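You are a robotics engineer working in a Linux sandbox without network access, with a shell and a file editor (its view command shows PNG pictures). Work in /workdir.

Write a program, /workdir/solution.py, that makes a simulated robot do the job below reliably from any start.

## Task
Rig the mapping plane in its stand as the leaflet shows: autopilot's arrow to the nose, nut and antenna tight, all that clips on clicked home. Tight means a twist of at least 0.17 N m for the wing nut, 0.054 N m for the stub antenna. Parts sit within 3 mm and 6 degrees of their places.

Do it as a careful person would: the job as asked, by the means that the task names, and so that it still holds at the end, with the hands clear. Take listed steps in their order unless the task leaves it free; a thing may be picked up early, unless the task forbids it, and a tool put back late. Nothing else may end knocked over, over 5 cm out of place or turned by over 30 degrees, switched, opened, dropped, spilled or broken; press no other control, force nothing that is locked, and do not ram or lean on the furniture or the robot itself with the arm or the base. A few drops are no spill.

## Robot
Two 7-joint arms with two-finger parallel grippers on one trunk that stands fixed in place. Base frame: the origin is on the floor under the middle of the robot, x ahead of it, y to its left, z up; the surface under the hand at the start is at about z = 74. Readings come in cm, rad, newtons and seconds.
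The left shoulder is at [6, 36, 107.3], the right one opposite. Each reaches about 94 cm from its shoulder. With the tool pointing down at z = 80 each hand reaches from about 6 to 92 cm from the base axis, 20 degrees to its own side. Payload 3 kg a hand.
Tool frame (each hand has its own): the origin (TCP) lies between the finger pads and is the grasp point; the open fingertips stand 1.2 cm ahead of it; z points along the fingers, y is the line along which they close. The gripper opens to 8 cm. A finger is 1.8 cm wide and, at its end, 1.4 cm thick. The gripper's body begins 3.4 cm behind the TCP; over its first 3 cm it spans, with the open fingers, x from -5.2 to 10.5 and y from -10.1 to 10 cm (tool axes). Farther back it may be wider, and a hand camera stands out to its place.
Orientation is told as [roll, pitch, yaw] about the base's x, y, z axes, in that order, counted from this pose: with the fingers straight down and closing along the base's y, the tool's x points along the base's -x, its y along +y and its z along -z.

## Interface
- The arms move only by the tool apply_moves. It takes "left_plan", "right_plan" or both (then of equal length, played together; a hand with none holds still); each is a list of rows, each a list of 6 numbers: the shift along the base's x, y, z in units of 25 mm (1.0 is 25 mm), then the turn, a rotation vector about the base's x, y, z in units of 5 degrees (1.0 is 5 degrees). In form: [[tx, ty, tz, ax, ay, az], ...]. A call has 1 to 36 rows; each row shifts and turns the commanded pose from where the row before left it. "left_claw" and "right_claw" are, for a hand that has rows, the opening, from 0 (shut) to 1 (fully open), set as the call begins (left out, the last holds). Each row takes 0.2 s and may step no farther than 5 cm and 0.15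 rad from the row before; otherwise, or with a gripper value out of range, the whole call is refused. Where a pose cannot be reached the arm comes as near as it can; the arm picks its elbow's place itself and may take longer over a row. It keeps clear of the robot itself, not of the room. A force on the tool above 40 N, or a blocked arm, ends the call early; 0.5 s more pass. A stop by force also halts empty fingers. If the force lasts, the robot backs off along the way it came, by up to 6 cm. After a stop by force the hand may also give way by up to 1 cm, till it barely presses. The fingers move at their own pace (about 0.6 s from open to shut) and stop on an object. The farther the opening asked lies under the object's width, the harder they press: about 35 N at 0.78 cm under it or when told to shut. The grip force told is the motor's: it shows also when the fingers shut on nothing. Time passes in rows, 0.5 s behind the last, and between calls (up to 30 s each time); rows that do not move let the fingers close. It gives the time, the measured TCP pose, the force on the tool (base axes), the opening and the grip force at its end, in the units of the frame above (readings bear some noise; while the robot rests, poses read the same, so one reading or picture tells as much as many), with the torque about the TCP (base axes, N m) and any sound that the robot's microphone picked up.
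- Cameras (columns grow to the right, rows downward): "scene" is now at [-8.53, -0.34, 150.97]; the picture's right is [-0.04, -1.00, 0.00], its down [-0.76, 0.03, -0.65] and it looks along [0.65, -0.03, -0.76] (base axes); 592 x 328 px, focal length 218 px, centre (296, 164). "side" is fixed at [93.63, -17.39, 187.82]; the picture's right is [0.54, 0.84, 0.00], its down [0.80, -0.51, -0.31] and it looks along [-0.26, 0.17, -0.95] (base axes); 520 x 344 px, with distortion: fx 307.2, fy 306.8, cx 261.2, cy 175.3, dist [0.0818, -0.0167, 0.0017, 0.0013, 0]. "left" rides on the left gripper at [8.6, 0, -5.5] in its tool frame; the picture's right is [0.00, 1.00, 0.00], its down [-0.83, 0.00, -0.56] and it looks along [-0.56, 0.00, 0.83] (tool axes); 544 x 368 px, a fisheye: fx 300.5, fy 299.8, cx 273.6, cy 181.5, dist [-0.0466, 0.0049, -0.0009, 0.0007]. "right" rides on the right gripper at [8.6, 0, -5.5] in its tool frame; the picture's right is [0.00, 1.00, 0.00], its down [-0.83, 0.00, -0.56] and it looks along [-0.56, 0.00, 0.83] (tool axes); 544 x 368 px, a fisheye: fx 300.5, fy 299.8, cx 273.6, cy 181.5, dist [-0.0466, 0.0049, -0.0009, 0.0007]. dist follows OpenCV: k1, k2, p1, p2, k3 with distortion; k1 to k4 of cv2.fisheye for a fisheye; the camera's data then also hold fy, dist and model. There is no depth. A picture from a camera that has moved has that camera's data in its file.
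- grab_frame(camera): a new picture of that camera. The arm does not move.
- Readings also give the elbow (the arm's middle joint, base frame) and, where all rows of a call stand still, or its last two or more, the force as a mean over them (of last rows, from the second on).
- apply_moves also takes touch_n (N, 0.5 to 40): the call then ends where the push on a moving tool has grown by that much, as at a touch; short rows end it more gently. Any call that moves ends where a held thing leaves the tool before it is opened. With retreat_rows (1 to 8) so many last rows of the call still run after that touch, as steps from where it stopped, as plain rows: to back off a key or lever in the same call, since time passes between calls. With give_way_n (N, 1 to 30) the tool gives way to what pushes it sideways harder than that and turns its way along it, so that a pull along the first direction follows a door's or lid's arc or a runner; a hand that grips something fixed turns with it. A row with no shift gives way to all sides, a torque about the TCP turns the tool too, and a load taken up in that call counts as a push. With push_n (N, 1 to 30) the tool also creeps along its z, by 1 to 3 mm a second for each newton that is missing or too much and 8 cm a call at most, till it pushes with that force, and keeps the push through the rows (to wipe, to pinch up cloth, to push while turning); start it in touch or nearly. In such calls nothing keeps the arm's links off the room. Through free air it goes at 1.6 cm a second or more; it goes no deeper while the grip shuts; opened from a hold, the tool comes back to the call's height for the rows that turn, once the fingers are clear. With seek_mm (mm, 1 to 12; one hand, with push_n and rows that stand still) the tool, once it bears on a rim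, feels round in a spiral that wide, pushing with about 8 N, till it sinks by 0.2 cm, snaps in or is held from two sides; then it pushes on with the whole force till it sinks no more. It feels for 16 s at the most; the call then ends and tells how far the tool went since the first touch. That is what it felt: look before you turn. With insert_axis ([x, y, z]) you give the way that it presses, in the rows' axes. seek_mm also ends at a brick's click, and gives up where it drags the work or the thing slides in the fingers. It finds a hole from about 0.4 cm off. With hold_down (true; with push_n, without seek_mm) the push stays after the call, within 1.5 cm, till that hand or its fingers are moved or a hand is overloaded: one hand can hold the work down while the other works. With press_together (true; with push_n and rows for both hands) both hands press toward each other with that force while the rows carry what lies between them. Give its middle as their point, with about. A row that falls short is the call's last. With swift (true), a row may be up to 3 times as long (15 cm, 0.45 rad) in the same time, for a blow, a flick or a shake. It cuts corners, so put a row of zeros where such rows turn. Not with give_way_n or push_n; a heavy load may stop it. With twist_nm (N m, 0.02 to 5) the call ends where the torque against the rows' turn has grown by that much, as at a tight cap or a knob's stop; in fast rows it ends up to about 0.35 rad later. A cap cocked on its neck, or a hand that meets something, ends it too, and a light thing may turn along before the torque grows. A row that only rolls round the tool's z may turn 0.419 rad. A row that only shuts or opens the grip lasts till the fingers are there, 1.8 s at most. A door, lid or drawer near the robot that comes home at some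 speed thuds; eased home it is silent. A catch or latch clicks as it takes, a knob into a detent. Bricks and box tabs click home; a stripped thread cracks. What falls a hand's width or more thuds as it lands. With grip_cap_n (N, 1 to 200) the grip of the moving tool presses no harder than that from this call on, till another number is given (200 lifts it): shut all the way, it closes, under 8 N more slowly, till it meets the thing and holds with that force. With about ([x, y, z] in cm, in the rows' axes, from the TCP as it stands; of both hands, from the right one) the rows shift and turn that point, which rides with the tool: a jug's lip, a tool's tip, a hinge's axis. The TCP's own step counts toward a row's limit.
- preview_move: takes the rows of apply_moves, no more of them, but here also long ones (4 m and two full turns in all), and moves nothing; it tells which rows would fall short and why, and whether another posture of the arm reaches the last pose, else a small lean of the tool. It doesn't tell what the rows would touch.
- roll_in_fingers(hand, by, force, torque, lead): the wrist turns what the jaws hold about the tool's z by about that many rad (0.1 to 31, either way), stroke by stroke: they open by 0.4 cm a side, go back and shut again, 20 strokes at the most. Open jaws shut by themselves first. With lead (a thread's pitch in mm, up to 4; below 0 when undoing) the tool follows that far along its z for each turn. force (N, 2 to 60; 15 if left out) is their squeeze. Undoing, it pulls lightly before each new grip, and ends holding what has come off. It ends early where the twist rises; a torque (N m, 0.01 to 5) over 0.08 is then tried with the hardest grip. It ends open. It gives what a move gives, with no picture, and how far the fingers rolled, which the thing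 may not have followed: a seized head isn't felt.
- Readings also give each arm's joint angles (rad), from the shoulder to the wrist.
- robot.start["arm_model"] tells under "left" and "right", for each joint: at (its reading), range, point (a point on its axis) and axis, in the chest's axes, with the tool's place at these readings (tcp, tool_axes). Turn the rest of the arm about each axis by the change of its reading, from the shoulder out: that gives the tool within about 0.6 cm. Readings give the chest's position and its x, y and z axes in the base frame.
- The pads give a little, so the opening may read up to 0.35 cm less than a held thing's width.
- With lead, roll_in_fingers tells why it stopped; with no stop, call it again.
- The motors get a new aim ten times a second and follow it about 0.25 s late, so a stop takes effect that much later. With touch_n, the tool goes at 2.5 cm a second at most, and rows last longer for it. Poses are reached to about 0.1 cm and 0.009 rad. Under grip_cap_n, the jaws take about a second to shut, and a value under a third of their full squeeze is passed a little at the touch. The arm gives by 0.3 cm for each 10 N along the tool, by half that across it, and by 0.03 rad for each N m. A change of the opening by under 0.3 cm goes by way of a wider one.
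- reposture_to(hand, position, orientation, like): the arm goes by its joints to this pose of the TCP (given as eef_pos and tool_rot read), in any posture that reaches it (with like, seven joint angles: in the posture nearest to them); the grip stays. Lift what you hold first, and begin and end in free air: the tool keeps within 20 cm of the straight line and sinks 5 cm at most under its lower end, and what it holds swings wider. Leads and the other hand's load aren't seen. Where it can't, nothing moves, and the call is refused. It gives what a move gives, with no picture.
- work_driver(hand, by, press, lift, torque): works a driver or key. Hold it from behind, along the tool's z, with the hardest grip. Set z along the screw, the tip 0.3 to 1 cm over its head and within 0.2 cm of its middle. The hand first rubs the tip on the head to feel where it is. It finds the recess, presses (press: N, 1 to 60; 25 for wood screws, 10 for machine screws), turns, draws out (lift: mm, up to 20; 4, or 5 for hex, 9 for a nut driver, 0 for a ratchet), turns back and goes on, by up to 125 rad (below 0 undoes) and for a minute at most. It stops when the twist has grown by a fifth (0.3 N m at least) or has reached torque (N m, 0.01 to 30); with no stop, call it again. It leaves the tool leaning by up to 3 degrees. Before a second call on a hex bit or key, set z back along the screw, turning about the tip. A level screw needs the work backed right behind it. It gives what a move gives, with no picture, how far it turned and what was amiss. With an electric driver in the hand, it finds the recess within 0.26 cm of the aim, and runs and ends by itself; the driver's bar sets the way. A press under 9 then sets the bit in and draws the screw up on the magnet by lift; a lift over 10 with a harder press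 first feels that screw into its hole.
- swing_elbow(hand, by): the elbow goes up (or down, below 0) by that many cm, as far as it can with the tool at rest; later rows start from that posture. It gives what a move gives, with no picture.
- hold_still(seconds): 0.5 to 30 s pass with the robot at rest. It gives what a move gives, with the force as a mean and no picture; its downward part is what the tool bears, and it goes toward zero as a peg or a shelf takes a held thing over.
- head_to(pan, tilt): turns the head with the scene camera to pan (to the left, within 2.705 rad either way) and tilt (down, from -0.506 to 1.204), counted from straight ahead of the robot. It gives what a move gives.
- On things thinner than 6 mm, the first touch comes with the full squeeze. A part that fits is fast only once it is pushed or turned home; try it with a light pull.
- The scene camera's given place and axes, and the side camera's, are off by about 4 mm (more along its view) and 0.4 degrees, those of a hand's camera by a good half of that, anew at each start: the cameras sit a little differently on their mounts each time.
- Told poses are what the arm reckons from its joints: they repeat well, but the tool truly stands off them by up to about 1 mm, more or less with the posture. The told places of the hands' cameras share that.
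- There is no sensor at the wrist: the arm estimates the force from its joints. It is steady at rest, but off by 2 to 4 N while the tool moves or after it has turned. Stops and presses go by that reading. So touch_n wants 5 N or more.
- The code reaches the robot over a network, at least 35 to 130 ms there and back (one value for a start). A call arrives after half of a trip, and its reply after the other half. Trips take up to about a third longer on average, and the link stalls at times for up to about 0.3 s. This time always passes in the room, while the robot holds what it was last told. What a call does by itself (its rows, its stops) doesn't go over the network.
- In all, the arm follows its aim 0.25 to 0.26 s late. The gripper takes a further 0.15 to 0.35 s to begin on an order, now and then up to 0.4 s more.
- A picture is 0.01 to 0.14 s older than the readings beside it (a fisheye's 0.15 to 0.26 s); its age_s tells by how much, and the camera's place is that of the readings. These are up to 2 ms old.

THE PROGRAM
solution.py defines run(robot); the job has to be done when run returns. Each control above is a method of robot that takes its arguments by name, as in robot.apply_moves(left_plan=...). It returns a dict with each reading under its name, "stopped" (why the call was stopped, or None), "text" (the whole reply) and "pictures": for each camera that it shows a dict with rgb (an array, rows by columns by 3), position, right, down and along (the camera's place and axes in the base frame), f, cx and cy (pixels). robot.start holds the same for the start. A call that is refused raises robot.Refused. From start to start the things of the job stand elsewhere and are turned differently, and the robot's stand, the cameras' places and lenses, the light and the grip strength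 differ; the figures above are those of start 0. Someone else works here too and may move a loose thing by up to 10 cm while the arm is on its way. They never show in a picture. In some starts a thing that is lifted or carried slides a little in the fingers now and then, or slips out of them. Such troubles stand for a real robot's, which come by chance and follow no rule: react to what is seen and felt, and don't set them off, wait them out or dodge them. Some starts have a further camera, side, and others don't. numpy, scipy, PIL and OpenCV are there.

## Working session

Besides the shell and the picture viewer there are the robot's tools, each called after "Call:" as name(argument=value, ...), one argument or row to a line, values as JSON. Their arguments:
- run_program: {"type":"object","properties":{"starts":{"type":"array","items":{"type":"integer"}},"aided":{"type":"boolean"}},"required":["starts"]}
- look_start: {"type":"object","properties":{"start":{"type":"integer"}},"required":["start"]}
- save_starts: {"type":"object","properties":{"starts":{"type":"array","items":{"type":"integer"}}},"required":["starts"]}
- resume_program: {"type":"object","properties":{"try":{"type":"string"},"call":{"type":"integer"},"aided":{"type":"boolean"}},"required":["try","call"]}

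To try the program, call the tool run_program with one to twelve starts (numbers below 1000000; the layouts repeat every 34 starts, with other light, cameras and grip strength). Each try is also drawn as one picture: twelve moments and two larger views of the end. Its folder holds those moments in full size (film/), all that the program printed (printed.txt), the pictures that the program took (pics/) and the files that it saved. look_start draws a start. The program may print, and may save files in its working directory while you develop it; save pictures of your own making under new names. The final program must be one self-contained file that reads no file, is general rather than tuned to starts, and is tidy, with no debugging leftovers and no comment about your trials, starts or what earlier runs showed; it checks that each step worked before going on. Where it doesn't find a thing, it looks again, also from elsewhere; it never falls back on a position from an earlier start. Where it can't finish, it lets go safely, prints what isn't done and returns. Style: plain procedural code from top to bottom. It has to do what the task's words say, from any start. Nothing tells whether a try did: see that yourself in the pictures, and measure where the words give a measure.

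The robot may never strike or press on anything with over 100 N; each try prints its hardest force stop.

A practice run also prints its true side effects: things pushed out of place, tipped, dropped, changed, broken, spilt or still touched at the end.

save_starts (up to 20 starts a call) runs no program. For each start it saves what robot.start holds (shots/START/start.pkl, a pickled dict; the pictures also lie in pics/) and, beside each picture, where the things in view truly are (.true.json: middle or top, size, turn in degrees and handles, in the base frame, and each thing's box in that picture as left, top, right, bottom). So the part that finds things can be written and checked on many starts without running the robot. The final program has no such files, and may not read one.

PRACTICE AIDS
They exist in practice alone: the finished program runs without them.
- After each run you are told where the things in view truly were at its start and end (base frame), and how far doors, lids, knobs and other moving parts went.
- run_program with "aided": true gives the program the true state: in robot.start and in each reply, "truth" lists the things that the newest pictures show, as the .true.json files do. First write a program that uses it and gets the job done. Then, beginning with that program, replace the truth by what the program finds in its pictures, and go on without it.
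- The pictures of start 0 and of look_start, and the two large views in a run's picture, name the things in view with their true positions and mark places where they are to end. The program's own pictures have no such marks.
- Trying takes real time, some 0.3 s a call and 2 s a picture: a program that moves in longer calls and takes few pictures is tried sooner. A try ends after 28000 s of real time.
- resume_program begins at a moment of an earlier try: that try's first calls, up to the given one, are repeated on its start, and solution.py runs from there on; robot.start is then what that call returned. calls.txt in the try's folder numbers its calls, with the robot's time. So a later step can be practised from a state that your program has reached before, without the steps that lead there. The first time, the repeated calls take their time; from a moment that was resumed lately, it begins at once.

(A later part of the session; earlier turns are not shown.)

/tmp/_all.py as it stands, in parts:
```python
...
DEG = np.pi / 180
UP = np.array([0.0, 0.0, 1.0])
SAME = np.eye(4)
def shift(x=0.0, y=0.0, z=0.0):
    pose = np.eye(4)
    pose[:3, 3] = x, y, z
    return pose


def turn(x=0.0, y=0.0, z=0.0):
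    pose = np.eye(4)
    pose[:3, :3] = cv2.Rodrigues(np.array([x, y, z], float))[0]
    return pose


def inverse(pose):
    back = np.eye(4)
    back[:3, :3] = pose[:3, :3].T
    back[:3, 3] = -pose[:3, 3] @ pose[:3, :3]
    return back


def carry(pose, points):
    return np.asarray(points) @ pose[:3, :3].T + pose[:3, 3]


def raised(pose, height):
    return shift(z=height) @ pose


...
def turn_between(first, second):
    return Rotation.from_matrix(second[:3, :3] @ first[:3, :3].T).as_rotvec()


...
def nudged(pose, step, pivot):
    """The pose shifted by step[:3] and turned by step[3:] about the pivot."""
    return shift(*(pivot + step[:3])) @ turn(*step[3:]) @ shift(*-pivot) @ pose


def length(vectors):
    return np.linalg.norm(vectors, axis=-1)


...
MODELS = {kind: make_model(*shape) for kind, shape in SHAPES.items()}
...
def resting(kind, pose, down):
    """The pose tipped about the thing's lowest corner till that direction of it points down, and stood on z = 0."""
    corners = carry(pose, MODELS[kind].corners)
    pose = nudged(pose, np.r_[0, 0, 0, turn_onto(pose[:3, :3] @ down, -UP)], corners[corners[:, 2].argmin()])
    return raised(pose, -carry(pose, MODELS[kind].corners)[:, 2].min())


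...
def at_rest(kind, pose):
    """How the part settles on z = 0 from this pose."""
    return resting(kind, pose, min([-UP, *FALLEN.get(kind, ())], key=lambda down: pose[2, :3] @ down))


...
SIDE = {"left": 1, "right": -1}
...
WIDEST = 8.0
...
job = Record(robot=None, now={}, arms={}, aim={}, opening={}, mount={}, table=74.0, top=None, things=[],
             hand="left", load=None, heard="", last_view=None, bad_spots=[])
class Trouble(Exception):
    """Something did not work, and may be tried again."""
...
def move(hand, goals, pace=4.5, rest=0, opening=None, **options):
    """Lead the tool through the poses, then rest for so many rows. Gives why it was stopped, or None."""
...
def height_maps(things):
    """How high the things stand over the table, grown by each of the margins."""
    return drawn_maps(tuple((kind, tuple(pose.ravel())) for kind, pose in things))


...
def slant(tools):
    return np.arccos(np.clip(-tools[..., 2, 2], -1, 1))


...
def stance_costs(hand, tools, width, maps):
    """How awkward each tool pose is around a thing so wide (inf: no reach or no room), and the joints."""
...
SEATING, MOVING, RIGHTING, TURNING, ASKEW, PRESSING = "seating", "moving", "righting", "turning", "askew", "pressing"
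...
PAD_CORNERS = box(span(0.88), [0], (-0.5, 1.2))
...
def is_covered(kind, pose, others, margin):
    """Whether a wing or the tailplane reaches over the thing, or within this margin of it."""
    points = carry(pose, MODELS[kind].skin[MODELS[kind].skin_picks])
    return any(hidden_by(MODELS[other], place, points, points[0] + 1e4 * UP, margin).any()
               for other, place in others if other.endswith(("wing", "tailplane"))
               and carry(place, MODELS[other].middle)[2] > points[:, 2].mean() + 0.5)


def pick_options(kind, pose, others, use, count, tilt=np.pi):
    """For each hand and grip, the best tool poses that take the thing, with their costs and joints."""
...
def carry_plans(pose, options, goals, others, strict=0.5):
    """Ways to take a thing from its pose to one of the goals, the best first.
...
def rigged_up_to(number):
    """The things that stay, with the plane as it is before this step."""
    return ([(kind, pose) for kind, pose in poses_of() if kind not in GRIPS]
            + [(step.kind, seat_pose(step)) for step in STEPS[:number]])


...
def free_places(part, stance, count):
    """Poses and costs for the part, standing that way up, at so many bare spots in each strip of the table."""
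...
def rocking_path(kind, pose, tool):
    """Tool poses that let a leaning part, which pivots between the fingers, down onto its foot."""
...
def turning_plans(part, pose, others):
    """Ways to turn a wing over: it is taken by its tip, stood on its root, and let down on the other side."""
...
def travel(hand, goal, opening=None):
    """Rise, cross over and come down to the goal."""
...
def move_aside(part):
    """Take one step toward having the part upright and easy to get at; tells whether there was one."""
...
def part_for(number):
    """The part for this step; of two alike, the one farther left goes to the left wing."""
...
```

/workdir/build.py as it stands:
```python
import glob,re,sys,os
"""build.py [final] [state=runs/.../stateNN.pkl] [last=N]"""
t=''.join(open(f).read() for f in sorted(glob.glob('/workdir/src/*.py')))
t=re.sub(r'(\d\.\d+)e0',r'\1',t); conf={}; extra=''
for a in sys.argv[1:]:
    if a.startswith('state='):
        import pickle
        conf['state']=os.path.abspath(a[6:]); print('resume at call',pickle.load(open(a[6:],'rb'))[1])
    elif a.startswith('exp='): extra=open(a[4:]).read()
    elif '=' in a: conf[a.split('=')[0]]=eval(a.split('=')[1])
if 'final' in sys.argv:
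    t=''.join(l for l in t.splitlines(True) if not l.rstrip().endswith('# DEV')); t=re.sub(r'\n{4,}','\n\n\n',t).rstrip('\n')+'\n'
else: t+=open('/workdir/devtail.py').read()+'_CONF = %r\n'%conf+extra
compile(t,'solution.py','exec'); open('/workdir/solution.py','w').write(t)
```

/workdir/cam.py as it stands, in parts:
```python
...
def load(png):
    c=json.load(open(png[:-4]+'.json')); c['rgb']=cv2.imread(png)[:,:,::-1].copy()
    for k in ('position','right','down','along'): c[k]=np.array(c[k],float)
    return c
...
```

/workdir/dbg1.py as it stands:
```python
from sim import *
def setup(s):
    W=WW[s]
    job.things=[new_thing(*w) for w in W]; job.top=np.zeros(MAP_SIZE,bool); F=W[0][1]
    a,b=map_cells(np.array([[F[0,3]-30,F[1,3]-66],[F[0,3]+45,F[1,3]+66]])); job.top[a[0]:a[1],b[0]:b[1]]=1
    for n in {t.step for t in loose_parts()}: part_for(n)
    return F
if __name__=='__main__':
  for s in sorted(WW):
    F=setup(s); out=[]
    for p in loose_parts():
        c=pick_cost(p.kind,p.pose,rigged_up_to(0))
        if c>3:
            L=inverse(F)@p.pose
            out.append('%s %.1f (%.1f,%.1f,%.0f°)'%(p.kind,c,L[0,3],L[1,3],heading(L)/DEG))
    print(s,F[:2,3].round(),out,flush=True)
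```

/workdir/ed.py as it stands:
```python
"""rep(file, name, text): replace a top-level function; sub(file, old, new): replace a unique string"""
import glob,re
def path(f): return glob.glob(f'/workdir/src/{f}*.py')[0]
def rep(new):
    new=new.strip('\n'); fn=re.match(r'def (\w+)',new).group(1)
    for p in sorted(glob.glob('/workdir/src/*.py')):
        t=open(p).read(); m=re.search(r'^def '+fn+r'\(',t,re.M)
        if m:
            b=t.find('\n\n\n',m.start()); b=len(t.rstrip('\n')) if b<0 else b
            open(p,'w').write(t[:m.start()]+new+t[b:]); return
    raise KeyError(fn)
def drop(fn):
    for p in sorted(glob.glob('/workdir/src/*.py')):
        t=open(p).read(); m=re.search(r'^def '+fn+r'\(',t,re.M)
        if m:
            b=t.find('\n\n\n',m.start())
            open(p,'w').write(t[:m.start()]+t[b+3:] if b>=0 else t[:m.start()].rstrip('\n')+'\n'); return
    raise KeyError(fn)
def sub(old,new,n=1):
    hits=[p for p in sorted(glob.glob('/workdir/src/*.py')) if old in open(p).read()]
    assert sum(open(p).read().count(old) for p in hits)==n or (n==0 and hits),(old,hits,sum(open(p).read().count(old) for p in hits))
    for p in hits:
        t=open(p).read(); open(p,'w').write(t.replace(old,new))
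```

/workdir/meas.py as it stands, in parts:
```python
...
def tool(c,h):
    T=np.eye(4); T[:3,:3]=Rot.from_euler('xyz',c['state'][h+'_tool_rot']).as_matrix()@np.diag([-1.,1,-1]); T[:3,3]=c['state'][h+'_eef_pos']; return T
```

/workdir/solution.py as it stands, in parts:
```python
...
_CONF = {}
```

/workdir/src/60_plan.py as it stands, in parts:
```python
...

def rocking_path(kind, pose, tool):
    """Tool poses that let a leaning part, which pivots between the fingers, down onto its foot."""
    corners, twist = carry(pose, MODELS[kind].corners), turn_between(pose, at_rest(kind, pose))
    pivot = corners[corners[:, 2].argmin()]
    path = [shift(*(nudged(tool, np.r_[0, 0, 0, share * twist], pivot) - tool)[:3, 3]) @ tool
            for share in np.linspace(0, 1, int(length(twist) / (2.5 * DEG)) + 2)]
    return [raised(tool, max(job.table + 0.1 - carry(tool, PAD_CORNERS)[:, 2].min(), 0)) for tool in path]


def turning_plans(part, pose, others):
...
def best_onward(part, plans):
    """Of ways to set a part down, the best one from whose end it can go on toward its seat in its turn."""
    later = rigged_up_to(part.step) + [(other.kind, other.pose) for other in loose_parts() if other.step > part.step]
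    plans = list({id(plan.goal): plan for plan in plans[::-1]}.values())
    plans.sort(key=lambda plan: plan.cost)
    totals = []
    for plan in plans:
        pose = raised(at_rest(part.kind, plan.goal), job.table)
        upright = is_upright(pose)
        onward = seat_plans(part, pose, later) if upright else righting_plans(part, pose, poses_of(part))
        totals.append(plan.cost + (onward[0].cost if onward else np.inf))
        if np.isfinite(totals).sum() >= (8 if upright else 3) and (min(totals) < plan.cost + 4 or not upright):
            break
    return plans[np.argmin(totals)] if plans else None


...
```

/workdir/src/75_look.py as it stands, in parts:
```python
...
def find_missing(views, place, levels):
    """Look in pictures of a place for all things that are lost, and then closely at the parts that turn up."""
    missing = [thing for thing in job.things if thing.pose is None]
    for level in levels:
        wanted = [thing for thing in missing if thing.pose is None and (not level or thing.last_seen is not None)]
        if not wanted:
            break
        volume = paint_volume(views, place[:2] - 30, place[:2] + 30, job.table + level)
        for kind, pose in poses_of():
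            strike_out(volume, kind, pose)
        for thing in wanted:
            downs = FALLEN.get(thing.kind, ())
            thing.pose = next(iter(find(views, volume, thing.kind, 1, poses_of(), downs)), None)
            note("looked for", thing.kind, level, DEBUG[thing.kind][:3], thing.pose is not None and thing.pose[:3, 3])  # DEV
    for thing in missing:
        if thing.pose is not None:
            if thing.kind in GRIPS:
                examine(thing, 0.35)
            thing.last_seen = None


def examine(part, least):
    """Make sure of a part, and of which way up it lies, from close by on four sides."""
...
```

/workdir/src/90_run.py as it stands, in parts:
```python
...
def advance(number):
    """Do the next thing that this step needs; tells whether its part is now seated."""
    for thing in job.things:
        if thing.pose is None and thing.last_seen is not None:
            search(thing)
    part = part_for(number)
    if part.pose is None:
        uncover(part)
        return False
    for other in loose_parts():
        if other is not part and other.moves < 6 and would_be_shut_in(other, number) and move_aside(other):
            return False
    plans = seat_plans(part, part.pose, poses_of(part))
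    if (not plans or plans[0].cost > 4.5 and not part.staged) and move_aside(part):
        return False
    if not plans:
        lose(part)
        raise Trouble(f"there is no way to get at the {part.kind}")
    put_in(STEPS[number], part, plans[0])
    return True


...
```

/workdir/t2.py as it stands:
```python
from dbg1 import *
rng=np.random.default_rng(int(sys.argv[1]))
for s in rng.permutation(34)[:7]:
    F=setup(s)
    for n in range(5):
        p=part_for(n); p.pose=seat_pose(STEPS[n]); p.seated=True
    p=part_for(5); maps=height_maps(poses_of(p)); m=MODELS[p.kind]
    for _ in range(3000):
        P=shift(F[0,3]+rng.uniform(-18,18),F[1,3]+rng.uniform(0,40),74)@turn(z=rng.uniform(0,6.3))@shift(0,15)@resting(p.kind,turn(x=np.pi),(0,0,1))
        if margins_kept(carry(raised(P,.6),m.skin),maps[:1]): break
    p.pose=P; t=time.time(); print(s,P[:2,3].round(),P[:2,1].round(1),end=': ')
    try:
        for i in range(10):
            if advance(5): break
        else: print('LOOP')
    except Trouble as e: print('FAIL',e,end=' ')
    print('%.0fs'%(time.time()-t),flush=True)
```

```bash
cd /workdir && sed -i 's/        p=part_for(n); p.pose=seat_pose(STEPS\[n\]); p.seated=True/        if not any(t.kind==STEPS[n].kind for t in job.things): job.things.append(new_thing(STEPS[n].kind,SAME))\n        p=part_for(n); p.pose=seat_pose(STEPS[n]); p.seated=True/' t2.py && cat > t1.py <<'E'
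from dbg1 import *
F=setup(20)
p=part_for(5)
for yaw in (0,90,180,270):
    P=shift(55,55,74)@turn(z=yaw*DEG)@shift(0,15)@resting(p.kind,turn(x=np.pi),(0,0,1)); p.pose=P
    oth=rigged_up_to(5)
    O=pick_options(p.kind,P,oth,TURNING,40)
    print(yaw,P[:3,3],P[:3,1],[(o.hand,np.round(np.arcsin(-o.tools[:,:3,2]@P[:3,1])/DEG).max()) for o in O], len(free_places(p,SAME,4)), len(turning_plans(p,P,oth)))
    to_root=np.array([0,-1,0.]); goals=[(raised(resting(p.kind,g,np.sin(a)*to_root-np.cos(a)*UP),74),c) for g,c in free_places(p,SAME,4) for a in (1.4,)]
    pl=carry_plans(P,O,goals,oth); print(len(pl))
    for q in pl[:2]:
        path=rocking_path(p.kind,q.goal,q.goal@q.tool)[::-5]
        print(np.array(path)[:,:3,3].T,slant(path[0])/DEG,stance_costs(q.hand,path,8,height_maps(oth))[0])
E
python t1.py
```

```text
0 [55.   70.   76.12] [ 0. -1.  0.] [] 8 0
0
90 [40.   55.   76.12] [ 1. -0.  0.] [('left', np.float64(41.0))] 8 0
14
[[61.534 62.033 63.519 65.927 69.147 73.037 77.42 ]
 [55.428 55.14  54.282 52.892 51.033 48.787 46.256]
 [75.42  79.445 84.679 89.434 93.497 96.686 98.859]] 63.78590868168475 [  inf   inf 1.029 1.005 0.981 0.955 0.922]
[[61.56  62.055 63.536 65.938 69.152 73.034 77.411]
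 [55.413 55.127 54.272 52.886 51.03  48.788 46.261]
 [75.34  79.419 84.648 89.4   93.461 96.65  98.824]] 69.78590868168476 [  inf   inf 1.083 1.08  1.079 1.075 1.066]
180 [55.   40.   76.12] [0. 1. 0.] [('left', np.float64(46.0))] 8 0
18
[[61.494 62.001 63.497 65.915 69.147 73.047 77.442]
 [55.451 55.158 54.295 52.899 51.033 48.781 46.244]
 [75.519 79.494 84.734 89.493 93.558 96.746 98.915]] 53.78590868168476 [  inf 0.963 0.902 0.84  0.778 0.715 0.649]
[[61.513 62.016 63.507 65.92  69.146 73.041 77.43 ]
 [55.44  55.15  54.289 52.896 51.033 48.785 46.251]
 [75.474 79.468 84.706 89.463 93.528 96.717 98.887]] 58.78590868168476 [  inf   inf 0.972 0.929 0.886 0.84  0.79 ]
270 [70.   55.   76.12] [-1.  0.  0.] [('left', np.float64(36.0))] 8 0
2
[[78.51  77.934 76.217 73.438 69.719 65.228 60.166]
 [51.8   51.8   51.8   51.8   51.8   51.8   51.8  ]
 [75.42  79.445 84.679 89.434 93.497 96.686 98.859]] 63.78590868168475 [  inf   inf   inf   inf   inf   inf 0.411]
[[78.479 77.908 76.198 73.425 69.713 65.23  60.176]
 [51.8   51.8   51.8   51.8   51.8   51.8   51.8  ]
 [75.34  79.419 84.648 89.4   93.461 96.65  98.824]] 69.78590868168476 [inf inf inf inf inf inf inf]
```

```bash
cd /workdir && python - <<'E'
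from ed import *
rep('''def rocking_path(kind, pose, tool):
    """Tool poses that let a leaning part, which pivots between the fingers, down onto its foot."""
    corners, twist = carry(pose, MODELS[kind].corners), np.r_[0, 0, 0, turn_between(pose, at_rest(kind, pose))]
    straighten, path = -0.4 * twist * (length(twist) > 45 * DEG), []
    for share in np.linspace(0, 1, int(length(twist) / (2.5 * DEG)) + 2):
        there = nudged(tool, share * straighten, tool[:3, 3])
        there[:3, 3] = nudged(tool, share * twist, corners[corners[:, 2].argmin()])[:3, 3]
        path.append(raised(there, max(job.table + 0.1 - carry(there, PAD_CORNERS)[:, 2].min(), 0)))
    return path''')
E
timeout 560 python t2.py 1 > /tmp/a.txt 2>&1 & timeout 560 python t2.py 2 > /tmp/b.txt 2>&1; wait; cat /tmp/a.txt /tmp/b.txt
```

```text
29 [53. 14.] [-0.1  1. ]: [winglet t20 ASKEW 1.6[0.  0.9 0.3] f3.8] [servo t16] [green wing t46] L72 s62 6s
33 [57. 44.] [-0.8 -0.7]: [servo t0] [green wing t46] L72 s62 5s
6 [80. 44.] [-0.9 -0.5]: [clamp t16] [clamp t0] [clamp t0] [clamp t0] [clamp t0] [clamp t0] [servo t8 ASKEW 0.4[-0.2  1.   0. ] f1.2] [green wing t16] [green wing t46] L72 s62 12s
25 [85. 28.] [-1.  -0.1]: [clamp t8] [nut t36] [nut t0] [nut t0] [nut t0] [nut t0] [nut t0] [servo t16] [green wing t16] [green wing t36] L80 s64 LOOP
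14s
3 [73. 31.] [-0.9  0.4]: [nut t8] [servo t24 ASKEW 0.8[0.3 0.9 0. ] f1.2] [green wing t36] L80 s64 4s
20 [53. 37.] [ 1.  -0.3]: [green wing t8] [green wing t46] L72 s62 4s
7 [46.  6.] [0.6 0.8]: [clamp t8] [nut t24] [servo t54] [green wing t46] L72 s62 5s
26 [65.  8.] [0.5 0.8]: [green wing t30] L80 s70 [nut t16] [servo t41 ASKEW 1.2[-0.9  0.5  0. ] f1.2] 10s
7 [45. 19.] [ 1.  -0.2]: [green wing t16] [clamp t8] [nut t30] [servo t54] [green wing t36] L80 s64 12s
27 [66. 21.] [ 0.9 -0.3]: [antenna t24] [SLIDE clamp 4 t27] [green wing t16] [green wing t46] L72 s62 17s
30 [46. 36.] [ 1.  -0.1]: [clamp t24] [winglet t19 ASKEW 1.2[0.2 1.  0.2] f3.8] [nut t16] [nut t0] [nut t0] [nut t0] [nut t0] [nut t0] [SLIDE servo 9 t27] [green wing t30] L80 s70 LOOP
16s
24 [68. 56.] [-1.  -0.2]: [SLIDE tailplane 4 t0] [winglet t8 ASKEW 0.8[0.3 0.9 0. ] f3.9] [servo t41 ASKEW 0.8[-0.3  0.9  0. ] f1.2] [green wing t8] L180 s8 [green wing t46] L72 s62 12s
6 [33.  6.] [0.7 0.7]: [clamp t16] [clamp t0] [clamp t0] [clamp t0] [clamp t0] [clamp t0] [servo t0 ASKEW 0.8[-0.3  0.9  0. ] f1.2] [green wing t8] [green wing t46] L72 s62 10s
25 [89. 34.] [-1.  -0.3]: [clamp t8] [nut t36] [servo t16] [green wing t0] [green wing t46] L80 s54 6s
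```

```bash
cd /workdir && python - <<'E'
from ed import *
sub('''        if other is not part and other.moves < 6 and would_be_shut_in(other, number) and move_aside(other):
            return False''','''        in_danger = other is not part and not other.staged and other.moves < 6 and would_be_shut_in(other, number)
        if in_danger and move_aside(other):
            return False''')
sub('''            thing.last_seen = None


def examine''','''            thing.last_seen, thing.staged = None, False


def examine''')
sub('''        totals.append(plan.cost + (onward[0].cost if onward else np.inf))''',
'''        totals.append(plan.cost + (onward[0].cost if onward else np.inf) + 9 * is_covered(part.kind, pose, later, 2.0))''')
E
cat > exp3.py <<'E'
_FLIP={1,3,4}
if _START in _FLIP: _CONF['steps']=[0,1,2,3,4,5,6][5*(_START!=1):]
if _START in (3,4):
    _wb=would_be_shut_in
    def would_be_shut_in(part, number): return False
_bring=bring_in; _done={}
def bring_in(step,goal):
    if _START in _FLIP and step.kind.endswith(('wing','hatch')) and _done.get(step.kind,0)<2:
        _done[step.kind]=n=_done.get(step.kind,0)+1; h=job.hand
        T=raised(goal@inverse(job.load.held),14+3*n); T=shift(-6+(_START==4)*10,SIDE[h]*(6*n+4*(_START==3)))@T
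        travel(h,T); T2=nudged(T,np.r_[0,0,0,0,-1.15,0],T[:3,3])
        move(h,[T2]); move(h,[],rest=4,opening=WIDEST); move(h,[T],rest=4,opening=0)
        raise Trouble('test drop')
    return _bring(step,goal)
E
sed -n 1,39p devtail.py | cut -c1-200; python build.py exp=exp3.py
```

```text
# ---- development logging (never part of the final file)
import os as _os, pickle as _pickle, time as _time, glob as _glob, json as _json, traceback as _tb
_START = int(_os.getcwd().split("start")[-1].split("_")[0]) if "start" in _os.getcwd() else -1
_LOG = open("log.txt", "a"); _N = Record(call=0, view=0, step=0, first=0)
def _fmt(x):
    if isinstance(x, np.ndarray): return "[" + " ".join("%.2f" % v for v in x.ravel()) + "]"
    if isinstance(x, (float, np.floating)): return "%.2f" % x
    if isinstance(x, (tuple, list)): return "(" + " ".join(map(_fmt, x)) + ")"
    return str(x)
def note(*a):
    _LOG.write(" ".join(map(_fmt, a)) + "\n"); _LOG.flush()
_call, _take_view, _rig, _begin, _run = call, take_view, rig, begin, run
_SKIP = ("clock", "left", "right", "chest", "head pan", "stops so far")
def call(control, **a):
    _N.call += 1
    try: r = _call(control, **a)
    except Exception as e:
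        note("  !REFUSED", control, repr(e)); _N.call -= 1; raise
    h = a.get("hand") or ("left" if "left_plan" in a else "right" if "right_plan" in a else job.hand)
    extra = [l for l in r["text"].split("\n") if not (l.startswith(_SKIP) and (l.split(":")[0] in r or "joints allow" in l or l.startswith("stops")))]
    extra = [l.replace("the force on the tool changed by as much as was asked", "touch").replace("; the commanded pose now lies on the row's line, as far along as the tool got", "").replace("stopped i
    opts = {k.split("_")[-1] if "claw" in k else k: round(v, 2) if isinstance(v, float) else v for k, v in a.items() if "plan" not in k and k not in ("hand", "position", "orientation", "like", "insert
    note("  #%d %.0fs" % (_N.call, r["clock"]), h[0], len(a.get(h + "_plan", ())) or control, *("%s=%s" % kv for kv in opts.items()), np.array(r[h + "_eef_pos"]), "F", str(r[h + "_force"]).replace(","
    return r
def take_view(hand):
    v = _take_view(hand); _N.call += 1; _N.view += 1; v.number = _N.view; v.call = _N.call
    cv2.imwrite("v%03d.png" % v.number, v.image[:, :, ::-1])
    with open("views.pkl", "ab") as f: _pickle.dump({**vars(v), "image": None, "things": [(t.kind, t.pose) for t in job.things]}, f)
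    note("  view", v.number)
    return v
def rig(k):
    step = STEPS[k]
    if k < _N.first or k > _CONF.get("last", 99) or k not in _CONF.get("steps", range(99)): return
    _pickle.dump(({n: v for n, v in vars(job).items() if n not in ("robot", "now")}, _N.call), open("state%02d.pkl" % k, "wb"))
    note("==== step", k, step.kind, "call", _N.call, "cpu %.0f" % _time.process_time(), "real %.0f" % (_time.time() - _N.t0))
    return _rig(k)
def begin(robot):
```

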